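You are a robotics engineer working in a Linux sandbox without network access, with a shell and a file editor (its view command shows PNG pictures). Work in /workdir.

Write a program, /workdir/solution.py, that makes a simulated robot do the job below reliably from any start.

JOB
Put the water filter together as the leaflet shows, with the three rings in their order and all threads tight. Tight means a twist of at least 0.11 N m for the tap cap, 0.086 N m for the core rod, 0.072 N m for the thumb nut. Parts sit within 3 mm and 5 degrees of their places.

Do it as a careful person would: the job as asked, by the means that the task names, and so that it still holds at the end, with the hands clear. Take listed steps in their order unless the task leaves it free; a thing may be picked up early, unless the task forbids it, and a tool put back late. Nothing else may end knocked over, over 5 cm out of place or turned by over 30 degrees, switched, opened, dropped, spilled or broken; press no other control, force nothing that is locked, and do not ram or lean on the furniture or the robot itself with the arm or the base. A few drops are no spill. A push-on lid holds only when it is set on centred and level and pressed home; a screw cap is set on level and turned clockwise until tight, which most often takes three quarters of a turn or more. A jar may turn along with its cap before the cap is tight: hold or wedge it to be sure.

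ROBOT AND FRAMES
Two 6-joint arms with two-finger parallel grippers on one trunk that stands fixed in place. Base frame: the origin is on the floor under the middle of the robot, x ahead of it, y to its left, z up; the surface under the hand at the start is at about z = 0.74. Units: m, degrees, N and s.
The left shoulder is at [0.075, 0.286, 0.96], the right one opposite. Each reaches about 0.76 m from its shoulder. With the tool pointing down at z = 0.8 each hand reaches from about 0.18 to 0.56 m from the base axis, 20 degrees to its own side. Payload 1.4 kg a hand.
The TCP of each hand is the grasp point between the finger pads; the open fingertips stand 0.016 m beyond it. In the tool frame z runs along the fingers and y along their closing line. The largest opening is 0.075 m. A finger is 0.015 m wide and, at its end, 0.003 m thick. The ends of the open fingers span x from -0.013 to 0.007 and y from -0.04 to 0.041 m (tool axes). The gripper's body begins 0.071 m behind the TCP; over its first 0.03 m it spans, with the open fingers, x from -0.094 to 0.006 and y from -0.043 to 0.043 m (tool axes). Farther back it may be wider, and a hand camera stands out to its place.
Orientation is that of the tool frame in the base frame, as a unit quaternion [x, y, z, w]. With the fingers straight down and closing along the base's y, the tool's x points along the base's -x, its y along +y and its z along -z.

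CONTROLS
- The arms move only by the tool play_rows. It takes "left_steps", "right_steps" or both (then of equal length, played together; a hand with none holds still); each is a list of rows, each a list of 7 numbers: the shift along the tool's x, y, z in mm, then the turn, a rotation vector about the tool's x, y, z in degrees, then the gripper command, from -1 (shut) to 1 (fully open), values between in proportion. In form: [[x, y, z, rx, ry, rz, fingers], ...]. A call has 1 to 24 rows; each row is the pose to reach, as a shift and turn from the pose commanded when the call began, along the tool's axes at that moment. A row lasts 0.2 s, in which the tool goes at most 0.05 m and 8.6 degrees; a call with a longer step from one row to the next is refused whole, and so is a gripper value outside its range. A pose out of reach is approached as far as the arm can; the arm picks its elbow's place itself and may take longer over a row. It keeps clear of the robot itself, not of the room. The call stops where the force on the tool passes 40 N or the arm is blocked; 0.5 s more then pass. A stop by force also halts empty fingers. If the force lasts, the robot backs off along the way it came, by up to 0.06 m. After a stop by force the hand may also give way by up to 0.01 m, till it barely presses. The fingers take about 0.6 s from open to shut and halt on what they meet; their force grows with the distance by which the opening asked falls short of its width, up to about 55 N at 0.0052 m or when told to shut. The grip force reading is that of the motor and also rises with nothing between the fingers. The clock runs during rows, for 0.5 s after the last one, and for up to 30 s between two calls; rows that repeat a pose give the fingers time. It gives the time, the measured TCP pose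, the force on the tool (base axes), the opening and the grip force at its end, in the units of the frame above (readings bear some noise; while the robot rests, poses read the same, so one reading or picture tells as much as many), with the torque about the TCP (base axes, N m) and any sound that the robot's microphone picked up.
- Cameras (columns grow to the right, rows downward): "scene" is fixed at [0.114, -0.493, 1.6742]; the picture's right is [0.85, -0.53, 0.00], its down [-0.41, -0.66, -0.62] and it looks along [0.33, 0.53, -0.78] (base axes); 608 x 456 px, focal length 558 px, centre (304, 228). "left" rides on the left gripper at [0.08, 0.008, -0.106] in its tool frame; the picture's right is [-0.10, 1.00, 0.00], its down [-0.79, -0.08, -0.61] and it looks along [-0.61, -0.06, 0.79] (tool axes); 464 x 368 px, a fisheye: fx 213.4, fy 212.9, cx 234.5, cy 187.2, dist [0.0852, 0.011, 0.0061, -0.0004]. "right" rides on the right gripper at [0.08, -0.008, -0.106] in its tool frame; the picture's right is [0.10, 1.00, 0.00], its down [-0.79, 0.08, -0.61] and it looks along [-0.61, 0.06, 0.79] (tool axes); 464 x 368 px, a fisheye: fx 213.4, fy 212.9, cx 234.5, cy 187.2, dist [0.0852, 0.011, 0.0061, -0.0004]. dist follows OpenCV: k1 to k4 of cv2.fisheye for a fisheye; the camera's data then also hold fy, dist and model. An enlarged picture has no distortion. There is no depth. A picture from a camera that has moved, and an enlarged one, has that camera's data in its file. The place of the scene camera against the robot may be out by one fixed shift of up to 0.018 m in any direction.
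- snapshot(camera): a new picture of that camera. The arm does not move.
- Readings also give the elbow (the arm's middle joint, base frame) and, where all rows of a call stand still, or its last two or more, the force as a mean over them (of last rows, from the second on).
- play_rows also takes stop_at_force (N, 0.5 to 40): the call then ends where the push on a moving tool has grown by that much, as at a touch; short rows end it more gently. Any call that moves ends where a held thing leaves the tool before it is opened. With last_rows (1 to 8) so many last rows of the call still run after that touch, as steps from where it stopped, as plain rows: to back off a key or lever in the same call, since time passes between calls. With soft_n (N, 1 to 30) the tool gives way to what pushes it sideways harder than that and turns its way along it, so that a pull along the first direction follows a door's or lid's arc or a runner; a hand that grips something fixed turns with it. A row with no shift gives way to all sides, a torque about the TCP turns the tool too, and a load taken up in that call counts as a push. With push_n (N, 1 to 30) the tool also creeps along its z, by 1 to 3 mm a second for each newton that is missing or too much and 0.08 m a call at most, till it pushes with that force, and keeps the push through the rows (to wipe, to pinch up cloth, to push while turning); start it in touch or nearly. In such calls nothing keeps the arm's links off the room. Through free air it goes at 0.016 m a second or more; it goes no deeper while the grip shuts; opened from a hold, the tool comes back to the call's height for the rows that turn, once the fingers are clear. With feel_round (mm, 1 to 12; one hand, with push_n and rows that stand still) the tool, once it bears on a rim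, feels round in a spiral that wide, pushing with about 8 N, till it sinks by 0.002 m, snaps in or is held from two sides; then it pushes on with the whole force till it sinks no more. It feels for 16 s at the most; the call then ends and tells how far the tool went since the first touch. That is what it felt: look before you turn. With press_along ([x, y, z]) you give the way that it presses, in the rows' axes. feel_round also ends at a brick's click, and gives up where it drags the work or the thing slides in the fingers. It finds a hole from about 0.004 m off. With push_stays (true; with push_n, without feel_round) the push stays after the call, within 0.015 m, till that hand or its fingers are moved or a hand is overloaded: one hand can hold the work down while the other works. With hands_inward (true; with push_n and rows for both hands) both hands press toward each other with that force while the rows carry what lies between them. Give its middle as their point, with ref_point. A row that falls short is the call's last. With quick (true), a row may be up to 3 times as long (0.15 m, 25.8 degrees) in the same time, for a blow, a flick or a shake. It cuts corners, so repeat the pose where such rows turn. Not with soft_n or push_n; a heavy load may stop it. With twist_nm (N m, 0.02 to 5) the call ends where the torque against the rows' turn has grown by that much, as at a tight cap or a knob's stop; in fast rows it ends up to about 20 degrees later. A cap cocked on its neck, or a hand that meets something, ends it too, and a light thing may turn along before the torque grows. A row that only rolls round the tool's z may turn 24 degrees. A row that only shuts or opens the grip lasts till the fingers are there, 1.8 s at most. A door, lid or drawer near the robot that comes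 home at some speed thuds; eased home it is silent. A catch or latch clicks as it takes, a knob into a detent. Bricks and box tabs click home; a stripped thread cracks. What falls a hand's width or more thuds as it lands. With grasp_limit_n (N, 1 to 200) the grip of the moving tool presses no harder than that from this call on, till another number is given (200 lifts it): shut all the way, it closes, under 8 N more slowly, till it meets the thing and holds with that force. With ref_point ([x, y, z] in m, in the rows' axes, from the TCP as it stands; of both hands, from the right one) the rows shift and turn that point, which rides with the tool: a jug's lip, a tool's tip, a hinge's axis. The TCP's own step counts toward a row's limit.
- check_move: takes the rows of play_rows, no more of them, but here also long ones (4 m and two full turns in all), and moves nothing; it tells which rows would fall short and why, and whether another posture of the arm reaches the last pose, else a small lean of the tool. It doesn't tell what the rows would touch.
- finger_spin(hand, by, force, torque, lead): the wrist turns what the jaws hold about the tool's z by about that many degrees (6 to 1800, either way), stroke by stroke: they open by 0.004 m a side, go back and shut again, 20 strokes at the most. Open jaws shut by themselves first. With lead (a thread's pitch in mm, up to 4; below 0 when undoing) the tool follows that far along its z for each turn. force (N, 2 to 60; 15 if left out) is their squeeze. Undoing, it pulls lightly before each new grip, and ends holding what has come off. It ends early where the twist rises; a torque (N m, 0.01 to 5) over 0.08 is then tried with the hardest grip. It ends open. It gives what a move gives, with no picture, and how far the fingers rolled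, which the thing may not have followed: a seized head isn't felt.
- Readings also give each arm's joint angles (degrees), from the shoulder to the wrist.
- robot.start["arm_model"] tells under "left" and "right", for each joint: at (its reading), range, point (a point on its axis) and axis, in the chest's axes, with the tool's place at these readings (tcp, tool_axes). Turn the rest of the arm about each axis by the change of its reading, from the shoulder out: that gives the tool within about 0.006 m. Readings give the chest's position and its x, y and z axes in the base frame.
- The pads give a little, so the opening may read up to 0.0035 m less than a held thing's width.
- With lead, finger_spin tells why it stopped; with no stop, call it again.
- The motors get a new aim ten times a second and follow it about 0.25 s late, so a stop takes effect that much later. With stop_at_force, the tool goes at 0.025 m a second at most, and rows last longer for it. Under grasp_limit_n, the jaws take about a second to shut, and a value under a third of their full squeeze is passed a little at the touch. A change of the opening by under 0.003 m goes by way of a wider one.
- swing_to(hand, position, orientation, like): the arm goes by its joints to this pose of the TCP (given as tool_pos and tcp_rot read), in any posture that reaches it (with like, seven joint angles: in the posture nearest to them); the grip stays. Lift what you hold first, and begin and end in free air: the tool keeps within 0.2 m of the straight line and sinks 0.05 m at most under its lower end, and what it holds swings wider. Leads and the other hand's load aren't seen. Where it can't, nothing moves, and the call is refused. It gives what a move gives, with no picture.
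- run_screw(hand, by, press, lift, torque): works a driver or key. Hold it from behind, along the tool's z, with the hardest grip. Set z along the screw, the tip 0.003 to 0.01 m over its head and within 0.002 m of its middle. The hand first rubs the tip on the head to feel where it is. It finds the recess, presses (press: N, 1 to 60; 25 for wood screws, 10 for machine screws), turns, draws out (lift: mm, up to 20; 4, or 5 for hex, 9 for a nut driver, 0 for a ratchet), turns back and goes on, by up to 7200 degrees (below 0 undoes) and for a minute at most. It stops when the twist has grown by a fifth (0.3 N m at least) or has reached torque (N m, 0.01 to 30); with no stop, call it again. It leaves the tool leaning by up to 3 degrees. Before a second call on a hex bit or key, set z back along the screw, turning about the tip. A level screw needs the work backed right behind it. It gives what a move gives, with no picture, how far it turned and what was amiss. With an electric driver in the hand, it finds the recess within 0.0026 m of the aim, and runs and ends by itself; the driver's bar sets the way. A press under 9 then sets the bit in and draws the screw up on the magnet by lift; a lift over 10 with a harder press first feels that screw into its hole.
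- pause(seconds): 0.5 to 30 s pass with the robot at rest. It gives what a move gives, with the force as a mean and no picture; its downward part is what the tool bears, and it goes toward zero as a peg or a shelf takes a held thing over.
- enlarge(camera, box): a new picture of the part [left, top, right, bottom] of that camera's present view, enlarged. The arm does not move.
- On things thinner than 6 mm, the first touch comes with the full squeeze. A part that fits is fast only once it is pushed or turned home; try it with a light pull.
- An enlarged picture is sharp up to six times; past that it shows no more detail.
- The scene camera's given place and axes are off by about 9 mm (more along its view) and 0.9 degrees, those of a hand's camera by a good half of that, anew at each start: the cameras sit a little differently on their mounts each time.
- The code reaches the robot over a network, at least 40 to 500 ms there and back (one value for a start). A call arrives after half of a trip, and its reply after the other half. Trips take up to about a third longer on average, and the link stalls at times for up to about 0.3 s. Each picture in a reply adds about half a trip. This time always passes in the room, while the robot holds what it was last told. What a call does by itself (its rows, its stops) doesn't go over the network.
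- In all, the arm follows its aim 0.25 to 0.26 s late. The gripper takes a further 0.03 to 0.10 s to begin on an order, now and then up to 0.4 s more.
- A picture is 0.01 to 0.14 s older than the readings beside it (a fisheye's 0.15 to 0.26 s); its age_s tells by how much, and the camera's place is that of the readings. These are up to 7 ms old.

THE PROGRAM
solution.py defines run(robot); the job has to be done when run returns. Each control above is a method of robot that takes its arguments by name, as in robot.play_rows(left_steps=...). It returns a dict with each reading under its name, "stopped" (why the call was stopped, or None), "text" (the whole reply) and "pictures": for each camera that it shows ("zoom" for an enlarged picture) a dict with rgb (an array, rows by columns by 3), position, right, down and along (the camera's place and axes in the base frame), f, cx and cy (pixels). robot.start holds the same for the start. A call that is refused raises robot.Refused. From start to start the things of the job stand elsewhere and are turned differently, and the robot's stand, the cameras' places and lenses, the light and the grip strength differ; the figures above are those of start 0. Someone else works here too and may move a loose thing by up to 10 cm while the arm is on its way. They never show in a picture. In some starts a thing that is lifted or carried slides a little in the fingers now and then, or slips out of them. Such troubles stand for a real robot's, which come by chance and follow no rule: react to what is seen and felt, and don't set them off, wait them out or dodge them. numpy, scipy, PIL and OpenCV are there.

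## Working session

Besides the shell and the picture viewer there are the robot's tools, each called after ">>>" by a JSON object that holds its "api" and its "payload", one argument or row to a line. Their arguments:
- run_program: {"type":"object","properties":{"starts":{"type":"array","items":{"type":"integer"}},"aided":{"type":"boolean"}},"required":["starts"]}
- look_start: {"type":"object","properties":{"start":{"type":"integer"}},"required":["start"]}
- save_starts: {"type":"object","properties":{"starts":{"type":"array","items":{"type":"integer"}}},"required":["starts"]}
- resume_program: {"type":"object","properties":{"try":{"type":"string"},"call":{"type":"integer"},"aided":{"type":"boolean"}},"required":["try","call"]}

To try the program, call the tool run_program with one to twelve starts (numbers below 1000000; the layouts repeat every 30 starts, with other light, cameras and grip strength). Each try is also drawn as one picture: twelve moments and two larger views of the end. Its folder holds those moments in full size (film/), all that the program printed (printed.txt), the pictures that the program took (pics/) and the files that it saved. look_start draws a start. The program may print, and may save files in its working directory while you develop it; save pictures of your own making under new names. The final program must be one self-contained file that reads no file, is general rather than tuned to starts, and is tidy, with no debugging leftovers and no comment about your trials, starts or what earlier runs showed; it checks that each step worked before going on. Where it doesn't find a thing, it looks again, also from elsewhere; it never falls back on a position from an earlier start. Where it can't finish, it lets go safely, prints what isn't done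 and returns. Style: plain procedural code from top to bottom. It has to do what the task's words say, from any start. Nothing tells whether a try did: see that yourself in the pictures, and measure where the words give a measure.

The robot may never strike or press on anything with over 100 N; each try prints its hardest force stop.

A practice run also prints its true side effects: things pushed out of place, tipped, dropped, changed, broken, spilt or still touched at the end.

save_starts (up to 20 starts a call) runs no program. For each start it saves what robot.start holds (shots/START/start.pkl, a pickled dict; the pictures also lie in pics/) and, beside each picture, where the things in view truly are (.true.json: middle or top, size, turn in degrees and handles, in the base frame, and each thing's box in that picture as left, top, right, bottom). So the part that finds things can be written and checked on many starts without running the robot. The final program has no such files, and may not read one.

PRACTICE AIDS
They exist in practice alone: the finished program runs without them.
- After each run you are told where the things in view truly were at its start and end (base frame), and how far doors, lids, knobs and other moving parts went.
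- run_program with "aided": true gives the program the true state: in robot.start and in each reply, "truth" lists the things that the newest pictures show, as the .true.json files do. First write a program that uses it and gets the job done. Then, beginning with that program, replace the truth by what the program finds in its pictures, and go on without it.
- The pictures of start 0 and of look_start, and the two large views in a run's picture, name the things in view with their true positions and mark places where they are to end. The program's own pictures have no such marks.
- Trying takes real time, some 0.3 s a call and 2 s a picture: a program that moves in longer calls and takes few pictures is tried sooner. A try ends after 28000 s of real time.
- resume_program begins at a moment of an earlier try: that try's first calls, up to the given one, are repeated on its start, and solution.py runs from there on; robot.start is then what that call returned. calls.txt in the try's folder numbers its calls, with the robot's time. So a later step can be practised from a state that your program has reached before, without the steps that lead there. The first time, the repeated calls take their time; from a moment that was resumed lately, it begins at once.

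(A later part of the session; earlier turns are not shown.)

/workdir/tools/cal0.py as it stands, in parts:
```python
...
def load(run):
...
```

```bash
cd /workdir && cat prog/80_fit.py prog/85_run.py prog/90_dev.py; cat exp/full2.py; cat tools/build.py tools/sub.py tools/mock.py
```

```text
# ---------------------------------------------------------------- fitting

def see_tank(views, covers=()):
    """The tank's pose as these pictures of one hand show it; the first of them is a whole one."""
    model, covers, T = model_of("tank"), [*covers, *others("tank")], things["tank"]["pose"]
    for anywhere in (False, True):
        if anywhere:
            T = tap_way(views[:1], spots(views[:1], "tank", 1)[0])
        T = fit(views[:1], model, T, (8, 1, 5), (5, 3, 2), covers)[0]
        T, score, _ = fit(views, model, T, (5, 1, 3), (3, 2, 1.2, 0.8), covers)
        log("  see tank", place(T) - place(things["tank"]["pose"]), turn_to_upright(T), heading(T[:3, 0]), score)  #DEV
        if score > 0.36 and lean(T) < 4:
            things["tank"].update(pose=on_table(T), mark=None)
            return T
    keep("lost tank", views)  #DEV
    things["tank"]["state"] = "lost"
    raise RuntimeError("the tank is not where it was")


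def line_up(hand, name):
    """Look at the held part and at its place together; the tank's pose as this hand sees it."""
    model, T = model_of(name), held_pose(hand)
    close = around(name, T, 8)
    views = [look(hand), look(hand, np.vstack([close, close - 25 * Z]))]
    tips, best = tool_at(hand) @ shift(TIP), (0, T)
    for tilt in (0, -10, 10, -22, 22):
        if best[0] < 0.5:
            start = search(views[1], model, tips @ about(Y, tilt) @ inverse(tips) @ T, 10, (-6, 0, 6))
            found, score, _ = fit(views[1:], model, start, (3, 3, 0.01))
            best = max(best, (score, found), key=lambda pair: pair[0])
    score, T = best
    log("  line up", name, "in hand", place(T) - place(held_pose(hand)), turn_to_upright(T), score)  #DEV
    if score < 0.3:
        keep("unseen " + name, views)  #DEV
        raise RuntimeError("the " + name + " is not seen in the fingers")
    arms[hand]["load"] = (name, inverse(tool_at(hand)) @ T)
    tank = see_tank(views, [(model, T)])
    log("  seen", off_seat(hand, name, tank), truly(name))  #DEV
    keep("line " + name, views, T=T, tank=tank)  #DEV
    return tank


def upright_hold(hand, tank):
    """The tool's pose, turned no more than it takes, that stands the held part at the origin parallel to the tank."""
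    T = held_pose(hand)
    return turn(np.degrees(np.cross(T[:3, 2], tank[:3, 2]))) @ shift(-place(T)) @ tool_at(hand)


def off_seat(hand, name, tank):
    """The held part's offset from the axis of its place, and its height on the tank."""
    return place(inverse(tank) @ held_pose(hand)) - seat_of(name) * [1, 1, 0]


def over_seat(hand, name, tank, level):
    """The tool pose that holds the part on the axis of its place, at this height on the tank."""
    return shift(apply(tank, seat_of(name) * [1, 1, 0] + level * Z)) @ upright_hold(hand, tank)


def lower(hand, name, tank, level, mm):
    """Lower the held part along that axis; whether it got down to this height."""
    start, end = (over_seat(hand, name, tank, z) for z in (off_seat(hand, name, tank)[2], level))
    slide(hand, between(start, end, mm))
    log("  lower", level, off_seat(hand, name, tank), truly(name))  #DEV
    return off_seat(hand, name, tank)[2] < level + 3.5


def enter(hand, name, mouth, bottom):
    """Line the held part up with the narrow place at this height and lead it in; where it catches, try anew."""
    for aside in ((0, 0), (0, 0), (1.3, 0), (-1.3, 0), (0, 1.3), (0, -1.3), (2.6, 0), (-2.6, 0)):
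        tank = line_up(hand, name)
        forward = heading(-tool_at(hand)[:3, 0])
        aim = shift(about(Z, forward)[:3, :2] @ aside) @ tank
        creep(hand, over_seat(hand, name, aim, mouth + 3), 1.0, 4)
        log("  above", aside, off_seat(hand, name, tank), truly(name))  #DEV
        if lower(hand, name, aim, max(mouth - 7, bottom - 0.5), 2.5):
            return tank
        keep("stuck " + name, [look(hand, around(name, held_pose(hand), 15))])  #DEV
        slide(hand, between(tool_at(hand), over_seat(hand, name, tank, mouth + 5), 3))
    raise RuntimeError("the " + name + " does not go into its place")


def insert(hand, name):
    """Carry the held part to the tank and lower it into its place, or onto its thread."""
    meets, tank = PART[name]["meets"], things["tank"]["pose"]
    bottom = PART[name]["seat"] + thread_left(name)
    held = upright_hold(hand, tank)
    lift_clear(hand)
    value = fit_merit(hand, name, held[None])[0]
    if value.max() < -2:
        set_down(hand, name, free_spot(name, hand, []))
        raise RuntimeError("the " + name + " has slid in the fingers")
    above = shift(apply(tank, seat_of(name) * [1, 1, 0] + (meets[0] + 16) * Z))
    travel(hand, above @ about(Z, YAWS[value.argmax()]) @ held)
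    tank = line_up(hand, name)
    creep(hand, over_seat(hand, name, tank, meets[0] + 5), 2, 2)
    if len(meets) > 1 and not lower(hand, name, tank, meets[1] + 5, 6):
        raise RuntimeError("the " + name + " catches on the way to its place")
    tank = enter(hand, name, meets[-1], bottom)
    for shake in (0, 2, 4):
        if shake:
            circle = about(Z, np.arange(12) * 67)[:, :3, 0] * shake * np.sin(np.linspace(0.4, np.pi, 12))[:, None]
            slide(hand, shift(circle) @ over_seat(hand, name, tank, off_seat(hand, name, tank)[2] + 1))
        if off_seat(hand, name, tank)[2] < bottom + 2 or lower(hand, name, tank, bottom, 6):
            slide(hand, [over_seat(hand, name, tank, bottom - 0.5)] * 2, press=2.5)
            log("  pressed", off_seat(hand, name, tank), truly(name))  #DEV
            return
    keep("stuck " + name, [look(hand), look(hand, around(name, held_pose(hand), 20))])  #DEV
    raise RuntimeError("the " + name + " does not go all the way down")


def thread_left(name):
    """How far the part still has to sink on its thread."""
    _, pitch, length = THREAD.get(name, (0, 0, 0))
    return np.clip(length - job["turned"], 0, length) * pitch / 360


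def wind(hand, name, goal):
    """Turn the held part, stroke by stroke, until it is so many degrees down its thread; False if it sticks before."""
    arm, gap = arms[hand], PART[name]["width"] + 12
    tight, pitch, length = THREAD[name]
    way, stops = np.sign(goal - job["turned"]), 0
    centre = apply(things["tank"]["pose"], seat_of(name))
    fresh = grip(name, PITCHES[np.abs(PITCHES - pitch_of(tool_at(hand))).argmin()])
    room = swing_room(hand, name, fresh[None])[:, 0]
    best = (room.min(0) + room.sum(0)).argmax()
    middle, (last, first) = YAWS[best], (np.maximum(room[:, best], 20) * [-1, 1])[::int(way)]
    angle = swung(hand, middle)
    held = about(Z, -middle - angle) @ upright_hold(hand, np.eye(4))
    held[2, 3] = tool_at(hand)[2, 3] - centre[2] - thread_left(name)
    arm["droop"] = 0
    log("  wind", goal, middle, first, last, angle, pitch_of(fresh))  #DEV
    while way * (goal - job["turned"]) > 5 and stops < 3:
        if way * (angle - last) < 12:
            held = fresh
            back = about(Z, middle + np.linspace(angle, first, int(abs(first - angle) / 20) + 2)[1:])
            aims = aims_for(hand, shift(centre + thread_left(name) * Z) @ back @ held)
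            follow(hand, [arm["aim"], *aims], gap)
            renew_aim(hand)
            angle = first
            log("     back", place(tool_at(hand) @ inverse(held)) - centre - thread_left(name) * Z)  #DEV
            if not shut(hand, name):
                raise RuntimeError("the fingers missed the " + name + " on its thread")
        free = length - 30 - job["turned"] if way > 0 else 360
        slow = free < 5 or stops > 0
        size = min(abs(angle - last), abs(goal - job["turned"]), 60 if slow else free)
        steps = way * np.linspace(0, size, int(size / (4 if slow else 13)) + 3)[1:]
        sunk = centre + np.outer(thread_left(name) - steps * pitch / 360, Z)
        press = -1 if way < 0 else 8 if slow and name != "cap" else 3 if job["turned"] < 150 else 1.5
        aims = aims_for(hand, shift(sunk) @ about(Z, middle + angle - steps) @ held, press * (steps != steps[-1]))
        ran = play(hand, aims, quick=True, twist_nm=0.15 if way > 0 else 0.4)
        gone = angle - swung(hand, middle)
        angle, job["turned"] = angle - gone, job["turned"] + gone
        stops = 0 if ran else 1 + stops * (abs(gone) < 8)
        log("  stroke", job["turned"], ran, job["reply"][hand + "_ft_torque"][2], place(tool_at(hand) @ inverse(held)) - centre - thread_left(name) * Z, truly(name))  #DEV
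        if not holds(hand, name):
            raise RuntimeError("the fingers have lost the " + name)
    return stops < 3


def swung(hand, middle):
    """How far the hand faces to the left of this heading."""
    return (heading(tool_at(hand)[:3, 1]) + 90 - middle) % 360 - 180


def screw(hand, name):
    """Turn the held part clockwise until it is tight; if it is cocked on its thread, take it off again."""
    length = THREAD[name][2]
    tank = line_up(hand, name)
    if job["turned"] == 0 and np.linalg.norm(off_seat(hand, name, tank)[:2]) > 3:
        raise RuntimeError("the " + name + " is not centred on its thread")
    cocking(hand, name)  #DEV
    if wind(hand, name, max(length, job["turned"]) + 360):
        raise RuntimeError("the " + name + " does not get tight")
    if name == "nut" and job["turned"] > 500: job["turned"] = length  #DEV
    if job["turned"] < length - 90:
        unscrew(hand, name)
        raise RuntimeError("the " + name + " was cocked on its thread")


def unscrew(hand, name):
    """Turn the held part back until a light pull lifts it off its thread."""
    for beyond in (30, 120, 240):
        wind(hand, name, -beyond)
        rise(hand, 7)
        if off_seat(hand, name, line_up(hand, name))[2] > PART[name]["seat"] + thread_left(name) + 3:
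            job["turned"] = 0
            return
        rise(hand, -7)
    raise RuntimeError("the " + name + " does not come off its thread")


def sits(hand, name):
    """Whether the hand's pictures show the part in its place."""
    model = model_of(name)
    views = [look(hand), look(hand, around(name, things["tank"]["pose"] @ shift(seat_of(name)), 20))]
    tank = see_tank(views, [(model, things["tank"]["pose"] @ shift(seat_of(name)))])
    covers = [(model_of("tank"), tank)]
    T, score, _ = fit(views[1:], model, tank @ shift(seat_of(name)), (2, 1, 0.01), covers=covers)
    log("  sits", name, place(inverse(tank) @ T) - seat_of(name), turn_to_upright(T), score, truly(name))  #DEV
    keep("done " + name, views, tank=tank, T=T)  #DEV
    return True


def put_on(name):
    """Take a part, fit it and see that it sits."""
    if things[name]["state"] != "held":
        value, *how = choose_grip(name, fit_merit)
        if value < 2.5:
            park(name, [])
            value, *how = choose_grip(name, fit_merit)
        if value < 0:
            raise RuntimeError("no hand can fit the " + name)
        take(name, *how)
    hand = next(hand for hand in HANDS if arms[hand]["load"])
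    if job["turned"] == 0:
        insert(hand, name)
    if name in THREAD:
        screw(hand, name)
    let_go(hand)
    if not sits(hand, name):
        things[name]["state"] = "lost"
        raise RuntimeError("the " + name + " does not sit in its place")
    job["fitted"].append(name)
    job["turned"] = 0
    del things[name]


# ---------------------------------------------------------------- the job

def find_again(name):
    """Look for a lost part from all viewpoints, with the nearer hand first."""
    last = things[name]
    for hand in sorted(HANDS, key=lambda hand: np.linalg.norm(place(arms[hand]["base"]) - place(last["pose"]))):
        rest(other_hand(hand))
        assign(look_round(hand), [name])
        if things[name]["state"] != "lost":
            return
    raise RuntimeError("the " + name + " is nowhere in sight")


def recover():
    """After a mishap, free the hands that have lost their load and find what is lost."""
    for hand in HANDS:
        if arms[hand]["load"] and not holds(hand, arms[hand]["load"][0]):
            name = arms[hand]["load"][0]
            let_go(hand)
            things[name]["state"] = "lost"
            sight(hand, name)
    for name in list(things):
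        if things[name]["state"] == "lost":
            find_again(name)


def persist(step, *what):
    """Do a step, and try it again where something goes wrong."""
    for tries_left in range(5, -1, -1):
        try:
            recover()
            return step(*what)
        except (RuntimeError, job["robot"].Refused) as trouble:
            log("TROUBLE", trouble)  #DEV
            keep("trouble")  #DEV
            if not tries_left:
                raise


def run(robot):
    set_up(robot)
    try:
        persist(survey)
        keep("mapped")  #DEV
        persist(place_tank)
        keep("carried")  #DEV
        for name in list(PART)[1:]:
            persist(put_on, name)
            log("DONE", name, truly(name))  #DEV
    except (RuntimeError, robot.Refused) as trouble:
        print("Stopped because " + str(trouble) + ". Not fitted:", ", ".join(list(PART)[1 + len(job["fitted"]):]))
    for hand in HANDS:
        rest(hand)


import pickle, sys, time, traceback, base64, zlib
np.set_printoptions(precision=1, suppress=True, linewidth=200)
NM={'tap plunger':'plunger','tap cap':'cap','thumb nut':'nut','core rod':'rod','mineral ring':'red ring','sand ring':'yellow ring','carbon ring':'black ring','gasket':'gasket','end plate':'plate','ceramic sleeve':'sleeve','filter deck':'deck','filter lid':'lid','upper tank':'upper tank','lower tank':'tank'}
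DEV={'n':0,'truth':{},'f':None,'t':0,'k':0}
def true_pose(t):
    p=np.array(t['centre'])*1000;p[2]=t['foot_top_z'][0]*1000
    if t['name']=='lower tank':return shift(p)@about(Z,t['yaw']-90)@shift(-23*X)
    return shift(p)
def truly(n):
    t=DEV['truth'].get(n)
    if not t:return ''
    k=DEV['truth']['tank']
    return f"T {place(inverse(true_pose(k))@true_pose(t))-seat_of(n)*[1,1,0]} rel {(t['yaw']-k['yaw'])%360:.0f} tilt {t['tilt']} tank {place(true_pose(k))[:2].round().astype(int)} {k['yaw']:.0f}/{k['tilt']}"
def log(*a):
    print(f"[{DEV['n']} {DEV['t']:.0f}]",*[round(float(x),2) if isinstance(x,(float,np.floating)) else x for x in a],file=DEV['f'],flush=True)
def state():
    return dict(job={k:v for k,v in job.items() if k!='robot'},arms={h:dict(a,lens=dict(a['lens'],rgb=None)) for h,a in arms.items()},things=things,truth=DEV['truth'],n=DEV['n'])
def keep(tag,views=(),**more):
    pickle.dump(dict(state(),views=[dict({k:x for k,x in v.items() if k not in('soft',)},rgb=cv2.imencode('.png',v['rgb'])[1],mask=cv2.imencode('.png',v['mask'])[1]) for v in views],**more),open(f"k{DEV['n']:04d}_{tag.replace(' ','_')}.pkl",'wb'))
class Spy:
    def __init__(s,r):s.r=r;s.start=r.start;s.Refused=r.Refused;s.see(r.start)
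    def see(s,r):
        for t in r.get('truth',[]):
            if t['name'] in NM:DEV['truth'][NM[t['name']]]=t
        DEV['t']=r.get('time',DEV['t'])
    def __getattr__(s,name):
        def f(**kw):
            r=getattr(s.r,name)(**kw);DEV['n']+=1;s.see(r)
            ex=[l for l in r['text'].split('\n') if not l.startswith(('left_','right_','time','chest','taken','left joints','right joints')) and 'times; it' not in l]
            if (ex or r['stopped']) and name!='check_move':log('  ##',name,ex)
            return r
        return f
def run(robot):
    DEV['f']=open('out.txt','w');t0=time.time();robot=Spy(robot)
    try:
        if STATE:
            st=min(pickle.loads(zlib.decompress(base64.b64decode(STATE))),key=lambda d:sum(np.linalg.norm(np.subtract(d['job']['reply'][h+'_tool_pos'],robot.start[h+'_tool_pos'])) for h in HANDS));job.update(st['job'],robot=robot);arms.update(st['arms']);things.update(st['things']);DEV['n']=st['n'];DEV['truth']={**st['truth'],**DEV['truth']}
        experiment(robot)
    except Exception:
        log(traceback.format_exc());keep('crash')
    log('real',time.time()-t0,'cpu',time.process_time())
def cocking(hand,name):
    if name!='cap' or not DEV.get('trials'):return
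    g=globals();up,over=upright_hold,over_seat
    for tilt,off in DEV.pop('trials'):
        try:
            log('RESULT',wind(hand,name,190),job['turned'],truly(name))
            unscrew(hand,name)
            g['upright_hold']=lambda h,k:turn(tilt)@up(h,k)
            tank=line_up(hand,name);creep(hand,over(hand,name,tank,76),1.0,3)
            log('TRIAL',tilt,off,truly(name))
            tank=shift(off)@tank
            lower(hand,name,tank,67.5,2.5);slide(hand,[over(hand,name,tank,67.5)]*2,press=2.5)
            log('SET',truly(name));line_up(hand,name)
        except RuntimeError as e:
            log('TRIAL FAILED',e);break
    raise ValueError('trials done')
def experiment(robot):
    if DEV['truth'].get('tank'):
        c=np.array(DEV['truth']['tank']['centre'][:2])*1000
        if np.linalg.norm(c-(383,-22))<3:DEV['trials']=[(0*X,0*X),(2*X,0*X),(0*X,2.5*X),(4*Y,0*X),(0*X,-2.5*Y),(-4*X,0*X),(0*X,0*X),(-7*Y,0*X),(0*X,4*Y),(7*X,0*X),(0*X,0*X)]
        if np.linalg.norm(c-(472,38))<3:DEV['trials']=[(-2*Y,0*X),(0*X,2.5*Y),(4*X,0*X),(0*X,-2.5*X),(0*X,0*X),(-4*Y,0*X),(7*Y,0*X),(0*X,-4*X),(-10*X,0*X),(0*X,0*X),(0*X,0*X)]
    run_job(robot)
# build.py EXP.py [state.pkl ...] -> dev solution.py (state chosen by tool position) ; build.py final -> clean solution.py
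import sys,glob,pickle,zlib,base64
src=''.join(open(f).read() for f in sorted(glob.glob('/workdir/prog/[0-8]*.py')))
if sys.argv[1]=='final':
    src=''.join(l for l in src.splitlines(True) if not l.rstrip().endswith('#DEV'))
else:
    st='';ds=[]
    for f in sys.argv[2:]:
        d=pickle.load(open(f,'rb'));d.pop('views',None);ds.append(d);print(f,'resume at call',d['n'])
    if ds:st=base64.b64encode(zlib.compress(pickle.dumps(ds))).decode()
    src=src.replace('def run(robot):','def run_job(robot):')+open('/workdir/prog/90_dev.py').read()+f'STATE={st!r}\n'+open(sys.argv[1]).read()
compile(src,'s','exec');open('/workdir/solution.py','w').write(src);print(len(src.splitlines()),'lines')
def sub(f,*pairs):
    s=open('/workdir/prog/'+f).read()
    for a,b in pairs:
        assert s.count(a)==1,(f,a,s.count(a));s=s.replace(a,b)
    open('/workdir/prog/'+f,'w').write(s)
def redef(f,name,text):
    import re
    s=open('/workdir/prog/'+f).read();a=s.index('def '+name+'(');m=re.search(r'\n\n\n(?=\S)',s[a:]);b=a+m.start() if m else len(s.rstrip('\n'))
    s=s[:a]+text.strip('\n')+s[b:] if text else s[:a]+s[b+3:]
    open('/workdir/prog/'+f,'w').write(s.rstrip('\n')+'\n')
# smoke test of the motion code: ideal robot, vision stubbed.  mock.py LAYOUT [exp file]
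import sys
from t_plan import *
import dev
class Refused(Exception):pass
class R:
    Refused=Refused;t=0;n=0
    def __init__(s):
        s.T={h:arms[h]['base']@links(arms[h]['aim'])[2] for h in HANDS};s.g={h:75. for h in HANDS}
    def rep(s,st=None):
        r=dict(job['reply'],stopped=st,text='',time=s.t);s.n+=1
        for h in HANDS:
            r[h+'_tool_pos']=place(s.T[h])/1000;r[h+'_tcp_rot']=Rotation.from_matrix(s.T[h][:3,:3]).as_quat();r[h+'_finger_gap']=s.g[h]/1000
        return r
    def play_rows(s,quick=False,twist_nm=None,**k):
        h='left' if 'left_steps' in k else 'right';rows=np.array(k[h+'_steps']);assert len(rows)<=24
        P=[np.eye(4)]+[pose(turn(r[3:6])[:3,:3],r[:3]) for r in rows];st=None;T0=s.T[h]
        for a,b in zip(P,P[1:]):
            d=inverse(a)@b;f=3 if quick else 1
            assert np.linalg.norm(place(d))<50*f and np.linalg.norm(turn_of(d))<8.6*f,(place(d),turn_of(d))
        for b in P[1:]:
            s.T[h]=T0@b;s.t+=.2
            if twist_nm and job['turned']+(heading(T0[:3,1])-heading(s.T[h][:3,1])+100)%360-100>THREAD[arms[h]['load'][0]][2]+20 and twist_nm<.3:st='twist';break
        s.t+=.9;g=(rows[-1,6]+1)*37.5
        if g<1:
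            if s.g[h]>PART[s.cur]['width']:s.t+=1
            g=PART[s.cur]['width']-1
        s.g[h]=g
        return s.rep(st)
    def swing_to(s,hand,position,orientation,like):
        s.T[hand]=pose(Rotation.from_quat(orientation).as_matrix(),1000*np.array(position));s.t+=1.5;return s.rep()
    def pause(s,seconds):s.t+=seconds;return s.rep()
layout(int(sys.argv[1]));job['turned']=0
for a in arms.values():a.update(droop=0)
r=job['robot']=R();V=len(sys.argv)>3
dev.log=lambda *a:print(f'[{r.n} {r.t:.0f}]',*a) if V or a[0] in('DONE','TROUBLE','   tight way') else 0
dev.keep=lambda *a,**k:0;dev.truly=lambda n:''
def look(hand,*a,**k):r.t+=.6;r.n+=1;return dict(hand=hand,q=arms[hand]['links'],pose=camera_at(hand))
dev.look=look;dev.search=lambda v,m,T,*a,**k:T;dev.fit=lambda v,m,T,*a,**k:(T,.8,np.eye(6));dev.colour_share=lambda *a:(1,1000)
dev.note_sighting=dev.calibrate=dev.survey=dev.set_up=lambda *a:0;dev.LAG=LAG*1e-3;dev.PLAY=PLAY*0;dev.STIFFNESS=STIFFNESS*1e3
sh=dev.shut
def shut(h,n):r.cur=n;return sh(h,n)
dev.shut=shut;dev.cocking=lambda *a:0;dev.run_job=dev.run;dev.DEV={'truth':{}}
if len(sys.argv)>2:exec(open(sys.argv[2]).read(),dev.__dict__);dev.experiment(r)
else:dev.run(r)
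```

```bash
cd /workdir && cat tools/t_plan.py tools/seg.sh tools/strokes.py tools/show.py tools/dev.py; ls runs/020_start2 | head -30
```

```text
# planner check on the true layouts, without motion
from dev import *
import dev
restore('runs/009_start12/k*mapped.pkl')
def layout(s):
    TT={}
    for f in glob.glob(f'shots/{s}/pics/*.true.json'):
        for t in json.load(open(f))['things']:TT[t['name']]=t
    things.clear();job['fitted']=[]
    for n,t in TT.items():
        if n in NM:things[NM[n]]=dict(pose=true_pose(t),state='loose',mark=None)
    g=table_grid(4);bare=np.ones(g.shape[:2],np.uint8)
    TT.setdefault('grey tray',dict(centre=[.48,-.156,0],size=[.25,.3]))
    for n in('green tray','grey tray'):
        c=np.array(TT[n]['centre'])*1000;z=np.array(TT[n]['size'])*500
        bare[(abs(g[...,0]-c[0])<z[1]+2)&(abs(g[...,1]-c[1])<z[0]+2)]=0
    k=place(things['tank']['pose']);bare[(g[...,0]>k[0]+170)&(abs(g[...,1]-k[1])<210)]=0;bare[g[...,0]<185]=0;bare[abs(g[...,1])>620]=0
    job["ground"] = 4 * (cv2.distanceTransform(bare, cv2.DIST_L2, 5) - cv2.distanceTransform(1 - bare, cv2.DIST_L2, 5))
if __name__=='__main__':
  for s in map(int,sys.argv[1:]):
    layout(s);L=[];dev.log=lambda *a:L.append(a);t=time.time()
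    site=choose_site();bl=list(dict.fromkeys(in_the_way(site)+hemmed_in(site)));print(s,place(site)[:2],round(time.time()-t,1),end=' ')
    def parked(n,ko):
        P={h:free_spot(n,h,ko) for h in HANDS};v,h,*_=choose_grip(n,lambda h,_,g:pick_merit(h,n,P[h],g,PART[n]['width']+14));things[n]['pose']=P[h];print('PARK',n,h[0],round(v,1),place(P[h])[:2],end=' ')
    for n in bl:parked(n,tank_way(site))
    def stop(*a):raise StopIteration
    dev.take=stop
    try:carry_tank(site)
    except StopIteration:print('tank',round(L[-1][1],1),L[-1][2][0],*L[-1][4:],end='; ')
    except RuntimeError as e:print(e)
    things['tank']['pose']=site
    for n in list(PART)[1:]:
        v,h,gap,g=choose_grip(n,fit_merit)
        if v<2.5:parked(n,[]);v,h,gap,g=choose_grip(n,fit_merit)
        if v<3.5:print(n,h[0],round(v,1),*L[-1][-4:-2],end='; ')
        if n in THREAD:
            e=swing_room(h,n,g[None])[:,0];e=e[:,(e.min(0)+e.sum(0)).argmax()];print(n,h[0],round(pitch_of(g)),'stroke',e.sum(),end='; ')
        job['fitted'].append(n);del things[n]
    print()
#!/bin/bash
# seg.sh RUN FROM TO [regex] [width]: log lines with call number in range
awk -v a=$2 -v b=$3 '{n=substr($1,2)+0; if(n>=a&&n<=b)print}' runs/$1/out.txt | grep -E "${4:-.}" | grep -v candidate | sed -E 's/ +/ /g; s/\[ /[/g; s/ \]/]/g; s/-0\. /0 /g; s/\. / /g; s/\.\]/]/g' | cut -c1-${5:-150}
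# strokes.py RUNGLOB : compact list of strokes: turned(!=stopped)/height/rel
import sys,glob,re
for r in sorted(glob.glob('runs/'+sys.argv[1])):
    name=None;out=[]
    for l in open(r+'/out.txt'):
        m=re.search(r'grip (cap|rod|nut)',l)
        if m:name=m[1]
        if ' wind ' in l and name in sys.argv[2:]:out.append('\n'+r[5:]+' '+name+':')
        m=re.search(r'stroke (\S+) (True|False) (\S+) .*?(?:T \[\s*\S+\s+\S+\s+(\S+?)\s*\] rel (\d+).*)?$',l)
        if m and name in sys.argv[2:]:out.append(f"{float(m[1]):.0f}{'!'*(m[2]=='False')}"+(f"/{float(m[4]):.0f}/{m[5]}" if m[4] else ''))
    s=' '.join(out)
    for line in s.split('\n'):
        w=line.split()
        if w:print(' '.join(w[:4]+['..']+w[-8:] if len(w)>13 else w))
# show.py COLS SIZE pkl[:view] ... : montage of kept views with fitted overlays
from dev import *
ims=[]
for a in sys.argv[3:]:
    g,_,k=a.partition(':')
    for f in sorted(glob.glob('runs/'+g+'*.pkl'))[:1 if k.endswith('f') else 99]:
        d=restore(f);n=os.path.basename(f)[6:-4].split('_',1)[-1].replace('_',' ');v=d['views'][int(k.rstrip('fn') or -1)]
        it=[(model_of(n),d['T'])] if 'T' in d and 'n' not in k else []
        if 'tank' in d and 'n' not in k:it.append((model_of('tank'),d['tank']))
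        im=overlay(v,it);s=int(sys.argv[2])/im.shape[1];im=cv2.resize(im,None,fx=s,fy=s,interpolation=cv2.INTER_AREA)
        cv2.putText(im,f[14:-4],(3,12),0,.4,(255,0,255),1);ims.append(im)
mont(ims,int(sys.argv[1]))
# offline helpers: loads prog/*.py into one namespace
import os
os.environ['OMP_NUM_THREADS']=os.environ['OPENBLAS_NUM_THREADS']='1'
import glob,pickle,json,sys,time
from PIL import Image
for f in sorted(glob.glob('/workdir/prog/[0-8]*.py')):exec(compile(open(f).read(),f,'exec'))
np.set_printoptions(precision=2,suppress=True,linewidth=200)
def log(*a):print(*a)
def show(*a,**k):pass
NM={'tap plunger':'plunger','tap cap':'cap','thumb nut':'nut','core rod':'rod','mineral ring':'red ring','sand ring':'yellow ring','carbon ring':'black ring','gasket':'gasket','end plate':'plate','ceramic sleeve':'sleeve','filter deck':'deck','filter lid':'lid','upper tank':'upper tank','lower tank':'tank'}
def true_pose(t):
    p=np.array(t['centre'])*1000;p[2]=t['foot_top_z'][0]*1000
    if t['name']=='lower tank':return shift(p)@about(Z,t['yaw']-90)@shift(-23*X)
    return shift(p)
def mont(ims,cols,fn='/workdir/tmp/m.png'):
    h=max(i.shape[0] for i in ims);w=max(i.shape[1] for i in ims);M=np.zeros((h*((len(ims)+cols-1)//cols),w*cols,3),np.uint8)
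    for k,i in enumerate(ims):M[k//cols*h:k//cols*h+i.shape[0],k%cols*w:k%cols*w+i.shape[1]]=i
    Image.fromarray(M).save(fn)
def overlay(view,items,sc=1):
    im=cv2.resize(view['rgb'],None,fx=sc,fy=sc,interpolation=cv2.INTER_CUBIC)
    for m,T in items:
        for u in model_edges(view,m,T,spacing=6/sc)[1]:cv2.circle(im,tuple(np.rint(((u+.5)*sc-.5)*16).astype(int)),12,(0,255,0),-1,cv2.LINE_AA,4)
    return im
def load_old(run):
    L=pickle.load(open(run+'/log.pkl','rb'));fs=[f for f in sorted(glob.glob(run+'/pics/*.png')) if '/000_' not in f]
    T={};out=[];k=0
    for l in L:
        for x in l[2].get('truth',[]):
            if x['name'] in NM:T.setdefault(NM[x['name']],true_pose(x))
        if 'left_tool_pos' in l[2]:last=l[2]
        if l[3]:
            pic=dict(list(l[3].values())[0]);pic['rgb']=np.array(Image.open(fs[k]).convert('RGB'));v=as_view(pic);v.update(tag=l[5],cam=l[1]['camera'],file=fs[k],read=last);out.append(v);k+=1
    return out,T
def restore(fn):
    d=pickle.load(open(sorted(glob.glob(fn))[-1],'rb'))
    for a,k in((job,'job'),(arms,'arms'),(things,'things')):a.clear();a.update(d[k])
    for v in d['views']:
        v['rgb']=cv2.imdecode(v['rgb'],-1);v['mask']=cv2.imdecode(v['mask'],-1)
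    return d
calls.txt
film
film.png
k0040_mapped.pkl
k0040_survey.pkl
k0042_sight_nut.pkl
k0052_sight_nut.pkl
k0055_sight_plunger.pkl
k0068_sight_plunger.pkl
k0071_sight_tank.pkl
k0082_carried.pkl
k0082_sight_tank.pkl
k0086_sight_plunger.pkl
k0094_line_plunger.pkl
k0098_line_plunger.pkl
k0109_done_plunger.pkl
k0113_sight_cap.pkl
k0121_line_cap.pkl
k0127_line_cap.pkl
k0132_line_cap.pkl
k0170_trouble.pkl
k0173_line_cap.pkl
k0181_done_cap.pkl
k0186_sight_deck.pkl
k0194_line_deck.pkl
k0197_line_deck.pkl
k0206_done_deck.pkl
k0210_sight_gasket.pkl
k0221_line_gasket.pkl
k0226_line_gasket.pkl
```

```bash
cd /workdir && grep -n "DONE\|TROUBLE" runs/020_start8/out.txt | cut -c1-150; sed -n '/grip cap/,/DONE cap/p' runs/020_start8/out.txt | tail -75 | cut -c1-170
```

```text
73:[112 163] DONE plunger T [ 0.2 -0.  46. ] rel 92 tilt 0 tank [338 -27] -45/0
162:[198 334] DONE cap T [ 0.2 -1.3 62. ] rel 168 tilt 0 tank [338 -33] -47/0
182:[219 362] DONE deck T [  0.4  -0.8 129. ] rel 297 tilt 0 tank [338 -33] -47/0
212:[255 404] DONE gasket T [ -1.   -0.8 139. ] rel 167 tilt 0 tank [338 -33] -47/0
281:[319 557] DONE rod T [ -0.3  -0.1 151. ] rel 152 tilt 0 tank [339 -33] -47/0
306:[347 592] DONE red ring T [ -1.8  -0.2 151. ] rel 301 tilt 0 tank [339 -33] -47/0
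331:[371 623] DONE yellow ring T [ -1.1   0.6 171. ] rel 68 tilt 0 tank [339 -33] -47/0
356:[400 657] DONE black ring T [ -0.3  -0.1 191. ] rel 32 tilt 0 tank [339 -33] -47/0
396:[447 706] DONE sleeve T [  0.4  -0.8 148. ] rel 344 tilt 0 tank [339 -33] -47/0
436:[500 766] DONE plate T [ -1.   -0.8 213. ] rel 332 tilt 0 tank [339 -33] -47/0
517:[577 930] DONE nut T [ -0.3  -0.1 222. ] rel 328 tilt 0 tank [340 -32] -47/0
523:[584 938] TROUBLE the upper tank is not where it was
552:[622 983] DONE upper tank T [ -0.3  -0.1 139. ] rel 263 tilt 0 tank [340 -32] -47/0
574:[650 1016] DONE lid T [ -1.8  -0.2 250. ] rel 288 tilt 0 tank [340 -32] -47/0
[129 182]   see tank [ 0.2 -0.8  2.6] [-0.1 -0.1] -135.0 0.5
[129 182]   seen [-0.7 -0.5 73.6] T [ 0.2 -0.  73. ] rel 161 tilt 2 tank [338 -27] -45/0
[131 186]      creep [0.2 1.1 0.5] [ 0.1 -2.1  0. ] [0.6 0.4 0.1]
[131 186]   above (0, 0) [-0.8  0.2 73.1] T [ 0.2 -0.  74. ] rel 161 tilt 1 tank [338 -27] -45/0
[132 187]   lower 67.5 [-0.3  0.2 67.3] T [ 0.2 -0.  68. ] rel 161 tilt 0 tank [338 -27] -45/0
[133 188]   pressed [-0.2  0.1 67.2] T [ 0.2 -0.  68. ] rel 161 tilt 0 tank [338 -27] -45/0
[134 188]      still moving [0.1 1.  0.8]
[136 188]   line up cap in hand [ 0.4  0.3 -0.1] [ 0.4 -0.8] 0.55
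[136 188]   see tank [-0.3  1.1  2.4] [-0.1 -0.1] -134.9 0.52
[136 188]   seen [-0.8  0.1 67.8] T [ 0.2 -0.  68. ] rel 161 tilt 0 tank [338 -27] -45/0
[136 188]   wind 1080 50 30 -30 -0.95 28.0
[137 192]   stroke 28.85 True 0.15 [ 0.9 -1.  -0.7] T [ 0.2 -0.  68. ] rel 132 tilt 0 tank [338 -27] -45/0
[138 193]      back [-0.6 -0.7 -1.7]
[139 195]   shut cap 31.0 25.6 T [ 0.2 -0.  68. ] rel 132 tilt 0 tank [338 -27] -45/0
[140 198]   stroke 88.58 True 0.06 [ 0.1 -1.4 -1.7] T [ 0.2 -0.  67. ] rel 73 tilt 0 tank [337 -27] -45/0
[141 200]      back [-0.1  0.1 -1.3]
[142 201]   shut cap 31.0 26.4 T [ 0.2 -0.  67. ] rel 73 tilt 0 tank [338 -27] -45/0
[143 204]   stroke 148.41 True 0.1 [ 0.4 -1.2 -1.2] T [ 0.9 -0.7 67. ] rel 13 tilt 0 tank [338 -27] -45/0
[144 206]      back [-0.4 -0.5 -0. ]
[145 207]   shut cap 31.0 25.6 T [ 0.2 -0.  67. ] rel 13 tilt 0 tank [337 -27] -45/0
[146 209]   stroke 208.26 True 0.07 [-0.9 -2.  -0.7] T [ 0.2 -0.  67. ] rel 314 tilt 0 tank [337 -27] -45/0
[147 211]      back [ 0.  -0.5 -1.2]
[148 213]   shut cap 31.0 25.6 T [ 0.9 -0.7 67. ] rel 314 tilt 0 tank [338 -27] -45/0
[149 215]   stroke 268.07 True 0.14 [-1.6 -0.7 -1.9] T [-0.5 -0.7 67. ] rel 255 tilt 0 tank [338 -28] -46/0
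[150 217]      back [ 0.1 -0.1 -0.7]
[151 219]   shut cap 31.0 27.3 T [ 0.2  0.1 66. ] rel 254 tilt 0 tank [338 -28] -46/0
[152 221]   stroke 328.22 True 0.08 [-0.9 -1.  -1. ] T [ 0.2  0.1 66. ] rel 194 tilt 0 tank [338 -28] -46/0
[153 223]      back [-0.  -0.9 -1.3]
[154 225]   shut cap 31.0 26.8 T [ 0.2  0.1 66. ] rel 194 tilt 0 tank [338 -28] -46/0
[155 227]   stroke 388.31 True 0.11 [-1.3 -2.  -1.4] T [ 0.2  0.1 66. ] rel 134 tilt 0 tank [338 -28] -46/0
[156 229]      back [-0.5 -1.4 -1.8]
[157 231]   shut cap 31.0 25.8 T [ 0.9  0.8 66. ] rel 134 tilt 0 tank [338 -28] -46/0
[158 233]   stroke 448.26 True 0.09 [-2.2 -2.1 -2.8] T [ 0.9  0.8 66. ] rel 74 tilt 0 tank [338 -28] -46/0
[159 235]      back [-0.8  0.4 -0.1]
[160 237]   shut cap 31.0 25.7 T [ 0.2  0.1 65. ] rel 73 tilt 0 tank [338 -29] -46/0
[161 240]   stroke 507.99 True 0.07 [-0.3 -1.7 -0.3] T [ 0.2  0.1 65. ] rel 14 tilt 0 tank [338 -29] -46/0
[162 241]      back [-1.  -0.1 -1.1]
[163 243]   shut cap 31.0 27.3 T [ 0.2  0.1 65. ] rel 13 tilt 0 tank [338 -29] -46/0
[164 245]   stroke 567.94 True 0.05 [-0.8 -2.2 -0.8] T [ 0.2  0.1 65. ] rel 313 tilt 0 tank [338 -29] -46/0
[165 247]      back [-0.5 -0.4 -0.8]
[166 249]   shut cap 31.0 26.1 T [ 0.1  1.5 65. ] rel 313 tilt 0 tank [338 -29] -46/0
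[167 251]   stroke 628.01 True 0.06 [-1.8 -1.6 -0.9] T [ 0.2  0.1 64. ] rel 255 tilt 0 tank [338 -30] -47/0
[168 253]      back [ 0.4 -0.3 -1.3]
[169 255]   shut cap 31.0 25.7 T [ 0.2  0.1 64. ] rel 254 tilt 0 tank [338 -30] -47/0
[170 258]   stroke 687.96 True 0.06 [-2.1 -1.7 -1.9] T [-0.5 -0.6 64. ] rel 194 tilt 0 tank [337 -31] -47/0
[171 259]      back [-0.4 -0.8 -0.9]
[172 261]   shut cap 31.0 26.8 T [ 0.2  0.1 64. ] rel 193 tilt 0 tank [338 -31] -47/0
[173 268]   stroke 747.69 True 0.11 [-2.2 -2.6 -1.9] T [ 0.2  0.1 64. ] rel 134 tilt 0 tank [337 -31] -47/0
[174 269]      back [-0.6 -1.2 -0. ]
[175 271]   shut cap 31.0 27.3 T [ 0.2  0.1 64. ] rel 134 tilt 0 tank [338 -31] -47/0
[176 278]   stroke 808.06 True 0.06 [-2.1 -2.6 -1.6] T [-0.5 -0.6 63. ] rel 74 tilt 0 tank [337 -32] -47/0
[177 280]      back [-1.1 -1.  -1.8]
[178 282]   shut cap 31.0 27.6 T [-0.5 -0.6 63. ] rel 73 tilt 0 tank [338 -32] -47/0
[179 288]   stroke 867.53 True 0.08 [-2.  -3.  -2.6] T [-0.5 -0.6 63. ] rel 14 tilt 0 tank [337 -32] -47/0
[180 290]      back [ 0.2  0.2 -0.3]
[181 292]   shut cap 31.0 26.8 T [ 0.2  0.1 63. ] rel 13 tilt 0 tank [338 -32] -47/0
[182 299]   stroke 927.23 True 0.1 [-1.6 -1.9 -1.3] T [ 0.3  0.2 63. ] rel 315 tilt 0 tank [337 -33] -48/0
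[183 301]      back [-0.7  0.   0.2]
[184 303]   shut cap 31.0 27.0 T [-0.5 -0.6 63. ] rel 315 tilt 0 tank [337 -32] -47/0
[185 310]   stroke 987.46 True 0.08 [-1.  -2.5 -0.5] T [-0.5 -0.6 62. ] rel 255 tilt 0 tank [337 -32] -47/0
[186 312]      back [ 0.3  0.1 -1.1]
[187 314]   shut cap 31.0 26.1 T [ 0.2  0.1 63. ] rel 254 tilt 0 tank [338 -32] -47/0
[188 320]   stroke 1047.1 True 0.07 [-1.  -3.1 -1.7] T [ 0.3  0.2 62. ] rel 196 tilt 0 tank [337 -34] -48/0
[189 322]      back [-0.6 -1.4 -1.4]
[190 324]   shut cap 31.0 26.6 T [ 0.9 -0.5 62. ] rel 194 tilt 0 tank [338 -33] -47/0
[191 328]   ## play_rows ['stopped in row 8 (right hand): the torque grew by the amount asked; the commanded pose is now the measured one']
[191 328]   stroke 1069.04 False -0.06 [-2.  -2.3 -1.1] T [ 0.9 -0.5 62. ] rel 172 tilt 0 tank [338 -33] -47/0
[192 329]   ## play_rows ['stopped in row 3 (right hand): the torque grew by the amount asked; the commanded pose is now the measured one']
[192 329]   stroke 1071.44 False -0.15 [-2.  -3.1 -1.4] T [ 0.9 -0.5 62. ] rel 170 tilt 0 tank [338 -33] -47/0
[193 331]   ## play_rows ['stopped in row 3 (right hand): the torque grew by the amount asked; the commanded pose is now the measured one']
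[193 331]   stroke 1073.5 False -0.11 [-1.8 -2.7 -1.1] T [ 0.2 -1.3 62. ] rel 168 tilt 0 tank [338 -33] -47/0
[196 334]      still moving [-0.4  1.2  0.5]
[198 334]   see tank [-0.3 -7.5  2.9] [-0.1 -0.1] -137.77 0.46
[198 334]   sits cap [-0.  -0.  -1.6] [ 1.2 -0.6] 0.6 T [ 0.2 -1.3 62. ] rel 168 tilt 0 tank [338 -33] -47/0
[198 334] DONE cap T [ 0.2 -1.3 62. ] rel 168 tilt 0 tank [338 -33] -47/0
```

```bash
cd /workdir && python tools/strokes.py '020_*' cap rod nut | cut -c1-220; grep -h "pressed" runs/020_start{2,7,8,5,6,11}/out.txt | grep -E " (68|158|159|229|230)\.\s*\] rel" | cut -c1-120
```

```text
020_start11 cap: 79/68/325 239/67/167 .. 719/64/46 779/64/347 839/63/287 879/64/247 939/63/188 999/62/129 1039/62/89 1077!/62/54
020_start11 cap: 1079!/62/53 1082!/62/50 1085!/62/47
020_start12 cap: 29/68/251 99/67/181 169/67/111 190/67/89
020_start12 cap: 169/67/110 99/67/179 29/68/251 -30/68/310
020_start12 cap: 59/68/253 129/67/184 190/67/123
020_start12 cap: 128/67/186 59/68/255 -11/68/325 -30/68/342
020_start12 cap: 18/69/324 88/68/254 158/67/183 190/67/152
020_start12 cap: 159/67/179 89/68/251 19/68/321 -30/68/10
020_start12 cap: 39/68/332 99/67/271 159/67/212 190/67/182
020_start12 cap: 160/67/213 99/67/274 39/68/335 -21/68/35 -29/68/44
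020_start12 cap: 13!/68/28 74/68/338 144/67/268 190/67/222
020_start12 cap: 144/67/267 73/68/339 3/68/49 -30/68/83
020_start12 cap: 5!/68/80 8!/68/79 11!/68/81
020_start12 cap: -31/68/122
020_start12 cap: 8!/68/116 8!/69/116 10!/69/115
020_start12 cap: -30/68/154
020_start12 cap: 17!/69/138 39/68/117 89/67/67 138/67/18 187/67/328
020_start12 cap: 139/67/17 89/68/66 40/68/114 -10/68/164 -30/68/184
020_start12 cap: 20/66/165 70/68/116 119/67/67 169/67/17 190/67/355
020_start12 cap: 169/67/15 119/67/65 70/68/115 20/68/164 -30/68/214
020_start12 cap: 119/67/95 158/67/55 190/67/24
020_start12 cap: 159/67/53 119/67/93 79/68/131 39/68/172 -1/68/213 -30/68/249
020_start12 cap: 29/68/220 68/68/180 108/67/140 148/67/100 188/67/61
020_start12 cap: 148/67/100 108/67/139 68/68/180 28/68/219 -12/68/250 -30/68/271
020_start13 cap: 29/68/81 99/67/10 168/67/300 190/67/278
020_start13 cap: 168/67/300 98/68/9 27/68/79 -30/68/137
020_start13 cap: 57/68/86 126/67/15 190/67/311
020_start13 cap: 125/67/15 55/68/84 -15/68/154 -30/68/169
020_start13 cap: 15/68/153 74/68/96 135/67/36 190/67/340
020_start13 cap: 134/68/34 74/68/95 14/68/155 -30/68/200
020_start13 cap: 11!/68/189 42/68/157 102/67/101 163/67/40 190/67/12
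020_start13 cap: 162/70/42 102/67/101 42/68/159 -18/69/219 -30/68/231
020_start13 cap: 12/68/219 72/68/160 132/67/101 190/67/43
020_start13 cap: 132/67/101 72/68/161 12/68/221 -30/68/263
020_start13 cap: 41/67/221 91/68/171 141/67/122 190/67/74
020_start13 cap: 142/68/122 92/68/172 42/68/222 -8/68/272 -30/68/291
020_start13 cap: 81/68/210 141/67/150 190/67/100
020_start13 cap: 141/67/149 81/68/209 21/68/269 -30/68/321
020_start13 cap: 4!/69/317 13!/70/309 18!/71/304 24!/70/298
020_start13 cap: -10/68/330 -30/69/350
020_start2 cap: 48/68/333 149/67/233 .. 746/64/355 806/64/296 846/63/256 906/63/196 946/63/156 1005/62/97 1045/62/57 1078!/62/25
020_start2 cap: 1080!/62/22 1085!/62/17 1087!/62/15
020_start2 rod: 70/158/104 210/158/325 .. 2027/151/307 2129/151/205 2131!/151/203 2141!/151/193 2165/151/171 2174!/151/165 2175!/151/164 2177!/151/163
020_start2 nut: 59/229/228 178/229/109 .. 1977/223/107 2097/222/347 2130/222/313 2159!/222/285 2217/222/266 2219!/222/267 2221!/222/266 2222!/222/266
020_start3 cap: 28/68/79 97/67/9 .. 783/64/46 842/63/347 902/63/287 961/63/227 1021/62/168 1071!/62/117 1073!/62/115 1075!/62/113
020_start3 rod: 99/158/85 279/158/265 .. 1538/153/86 1718/153/267 1898/152/87 2078/151/267 2129/151/216 2169!/151/176 2173!/151/174 2175!/151/174
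020_start4 cap: 38/68/245 98/67/186 .. 689/64/327 749/64/277 809/64/230 869/63/198 929/63/164 988/63/125 1048/63/100 1080/63/102
020_start4 cap:
020_start4 cap:
020_start4 cap:
020_start4 cap:
020_start4 cap:
020_start5 cap: 28/69/271 88/68/211 .. 690/64/331 745/64/276 804/64/216 864/63/157 924/63/99 984/63/38 1044/62/339 1080/62/302
020_start5 cap: 1102/62/280 1105!/62/279 1107!/62/277 1109!/62/276
020_start5 rod: 90/159/104 269/158/284 .. 1708/153/285 1888/152/105 2068/152/285 2130/151/224 2188/151/173 2210!/151/172 2217!/151/172 2219!/151/172
020_start6 cap: 80/68/134 249/67/326 .. 749/64/187 809/63/129 868/63/71 920/63/19 979/63/319 1037/62/261 1074!/62/224 1078/62/220
020_start7 cap: 79/68/344 239/67/183 .. 840/63/304 881/63/264 941/63/204 1000/62/145 1041/62/105 1071!/62/74 1073!/62/73 1075!/62/71
020_start7 rod: 90/158/91 270/158/271 .. 1888/152/89 2068/152/268 2130/151/207 2188/151/166 2242!/151/164 2250!/151/163 2251!/151/164 2252!/151/163
020_start7 nut: 79/229/308 239/229/147 .. 1677/224/145 1837/223/345 1997/222/184 2130/222/51 2156/222/24 2167!/222/13 2169!/222/13 2175!/222/11
020_start8 cap: 29/68/132 89/67/73 .. 808/63/74 868/63/14 927/63/315 987/62/255 1047/62/196 1069!/62/172 1071!/62/170 1074!/62/168
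020_start8 rod: 100/159/82 280/158/262 .. 1720/153/260 1900/152/80 2080/151/259 2130/151/210 2188/151/158 2236!/151/151 2237!/151/152 2240!/151/152
020_start8 nut: 79/229/265 249/229/95 .. 1607/224/177 1777/223/7 1946/223/198 2116/222/28 2130/222/14 2184!/222/328 2188!/222/328 2191!/222/328
[288 387]   pressed [  1.8  -0.  157.8] T [ -0.3   0.7 158. ] rel 174 tilt 0 tank [373  62] -45/0
[567 751]   pressed [  2.8   0.3 231.5] T [ -0.4  -1.3 229. ] rel 287 tilt 0 tank [371  65] -43/0
[109 147]   pressed [ 2.7 -0.2 68.4] T [ 0.3  0.3 68. ] rel 63 tilt 0 tank [365 -28] -49/0
[215 323]   pressed [ -1.6   0.1 157.3] T [ -0.4   0.1 158. ] rel 180 tilt 0 tank [367 -28] -50/0
[405 627]   pressed [  1.    0.6 230.6] T [ -0.4   0.1 229. ] rel 26 tilt 0 tank [365 -28] -50/0
[133 188]   pressed [-0.2  0.1 67.2] T [ 0.2 -0.  68. ] rel 161 tilt 0 tank [338 -27] -45/0
[526 799]   pressed [  2.    0.5 229.5] T [ -0.3  -0.1 229. ] rel 344 tilt 0 tank [339 -33] -47/0
[254 404]   pressed [ -0.6   0.4 157.5] T [  0.2  -0.3 158. ] rel 193 tilt 0 tank [363 -27] -53/0
[129 152]   pressed [ 0.2  0.4 66.2] T [ 0.2 -0.  68. ] rel 213 tilt 0 tank [327 -33] -45/0
[152 182]   pressed [ 0.9  0.7 67.8] T [ 0.3 -0.3 68. ] rel 44 tilt 0 tank [312  17] -41/0
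```

```bash
cd /workdir && python - <<'E'
import pickle,glob
d=pickle.load(open(sorted(glob.glob('runs/020_start8/k*done_lid.pkl'))[0],'rb'))
for n in('cap','rod','nut','tank'):print(d['truth'][n])
print(d['job']['reply'].keys())
print(d['job']['reply']['text'])
E
cat runs/020_start8/printed.txt | tail; ls runs/020_start8 | grep -v pkl
```

```text
{'name': 'tap cap', 'centre': [0.26, -0.106, 0.816], 'size': [0.032, 0.032, 0.027], 'yaw': 121.0, 'tilt': 0, 'foot_top_z': [0.802, 0.829]}
{'name': 'core rod', 'centre': [0.34, -0.032, 0.934], 'size': [0.016, 0.016, 0.086], 'yaw': 105.0, 'tilt': 0, 'foot_top_z': [0.891, 0.977]}
{'name': 'thumb nut', 'centre': [0.34, -0.032, 0.972], 'size': [0.03, 0.03, 0.02], 'yaw': -79.0, 'tilt': 0, 'foot_top_z': [0.962, 0.982]}
{'name': 'lower tank', 'centre': [0.323, -0.048, 0.823], 'size': [0.144, 0.19, 0.167], 'yaw': -47.0, 'tilt': 0, 'foot_top_z': [0.74, 0.907]}
dict_keys(['stopped', 'text', 'time', 'left_tool_pos', 'left_tcp_rot', 'left_wrist_force', 'left_ft_torque', 'left_finger_gap', 'left_gripper_force', 'left_joint angles', 'left_elbow', 'right_tool_pos', 'right_tcp_rot', 'right_wrist_force', 'right_ft_torque', 'right_finger_gap', 'right_gripper_force', 'right_joint angles', 'right_elbow', "left joints allow a turn about the tool's z of", 'chest position', 'chest axes', 'truth'])
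time: 1015.8
left_tool_pos: [0.3422, -0.0367, 1.082]
left_tcp_rot: [0.386, 0.881, -0.115, 0.25]
left_wrist_force: [-4.5, 4.4, -4.6]
left_ft_torque: [-0.08, -0.06, 0.05]
left_finger_gap: 0.0369
left_gripper_force: 0.1
left_joint angles: [50.1, 22.3, 0.0, 56.8, 68.9, 90.9, 2.5]
left_elbow: [0.137, 0.2077, 1.2039]
right_tool_pos: [0.2788, -0.4159, 1.0066]
right_tcp_rot: [-0.238, 0.97, 0.013, 0.048]
right_wrist_force: [1.1, 0.5, -0.2]
right_ft_torque: [-0.05, -0.02, 0.02]
right_finger_gap: 0.0418
right_gripper_force: 0.0
right_joint angles: [-23.0, -2.4, 0.0, 100.2, 78.7, 85.6, -50.5]
right_elbow: [0.0679, -0.303, 1.2241]
left joints allow a turn about the tool's z of: [120.0, -120.0]
chest position: [0.0001, -0.0001, 0.9599]
chest axes: [[1.0, 0.0, 0.0], [0.0, 1.0, 0.0], [0.0, 0.0, 1.0]]
calls.txt
film
film.png
out.txt
pics
printed.txt
solution.py
```

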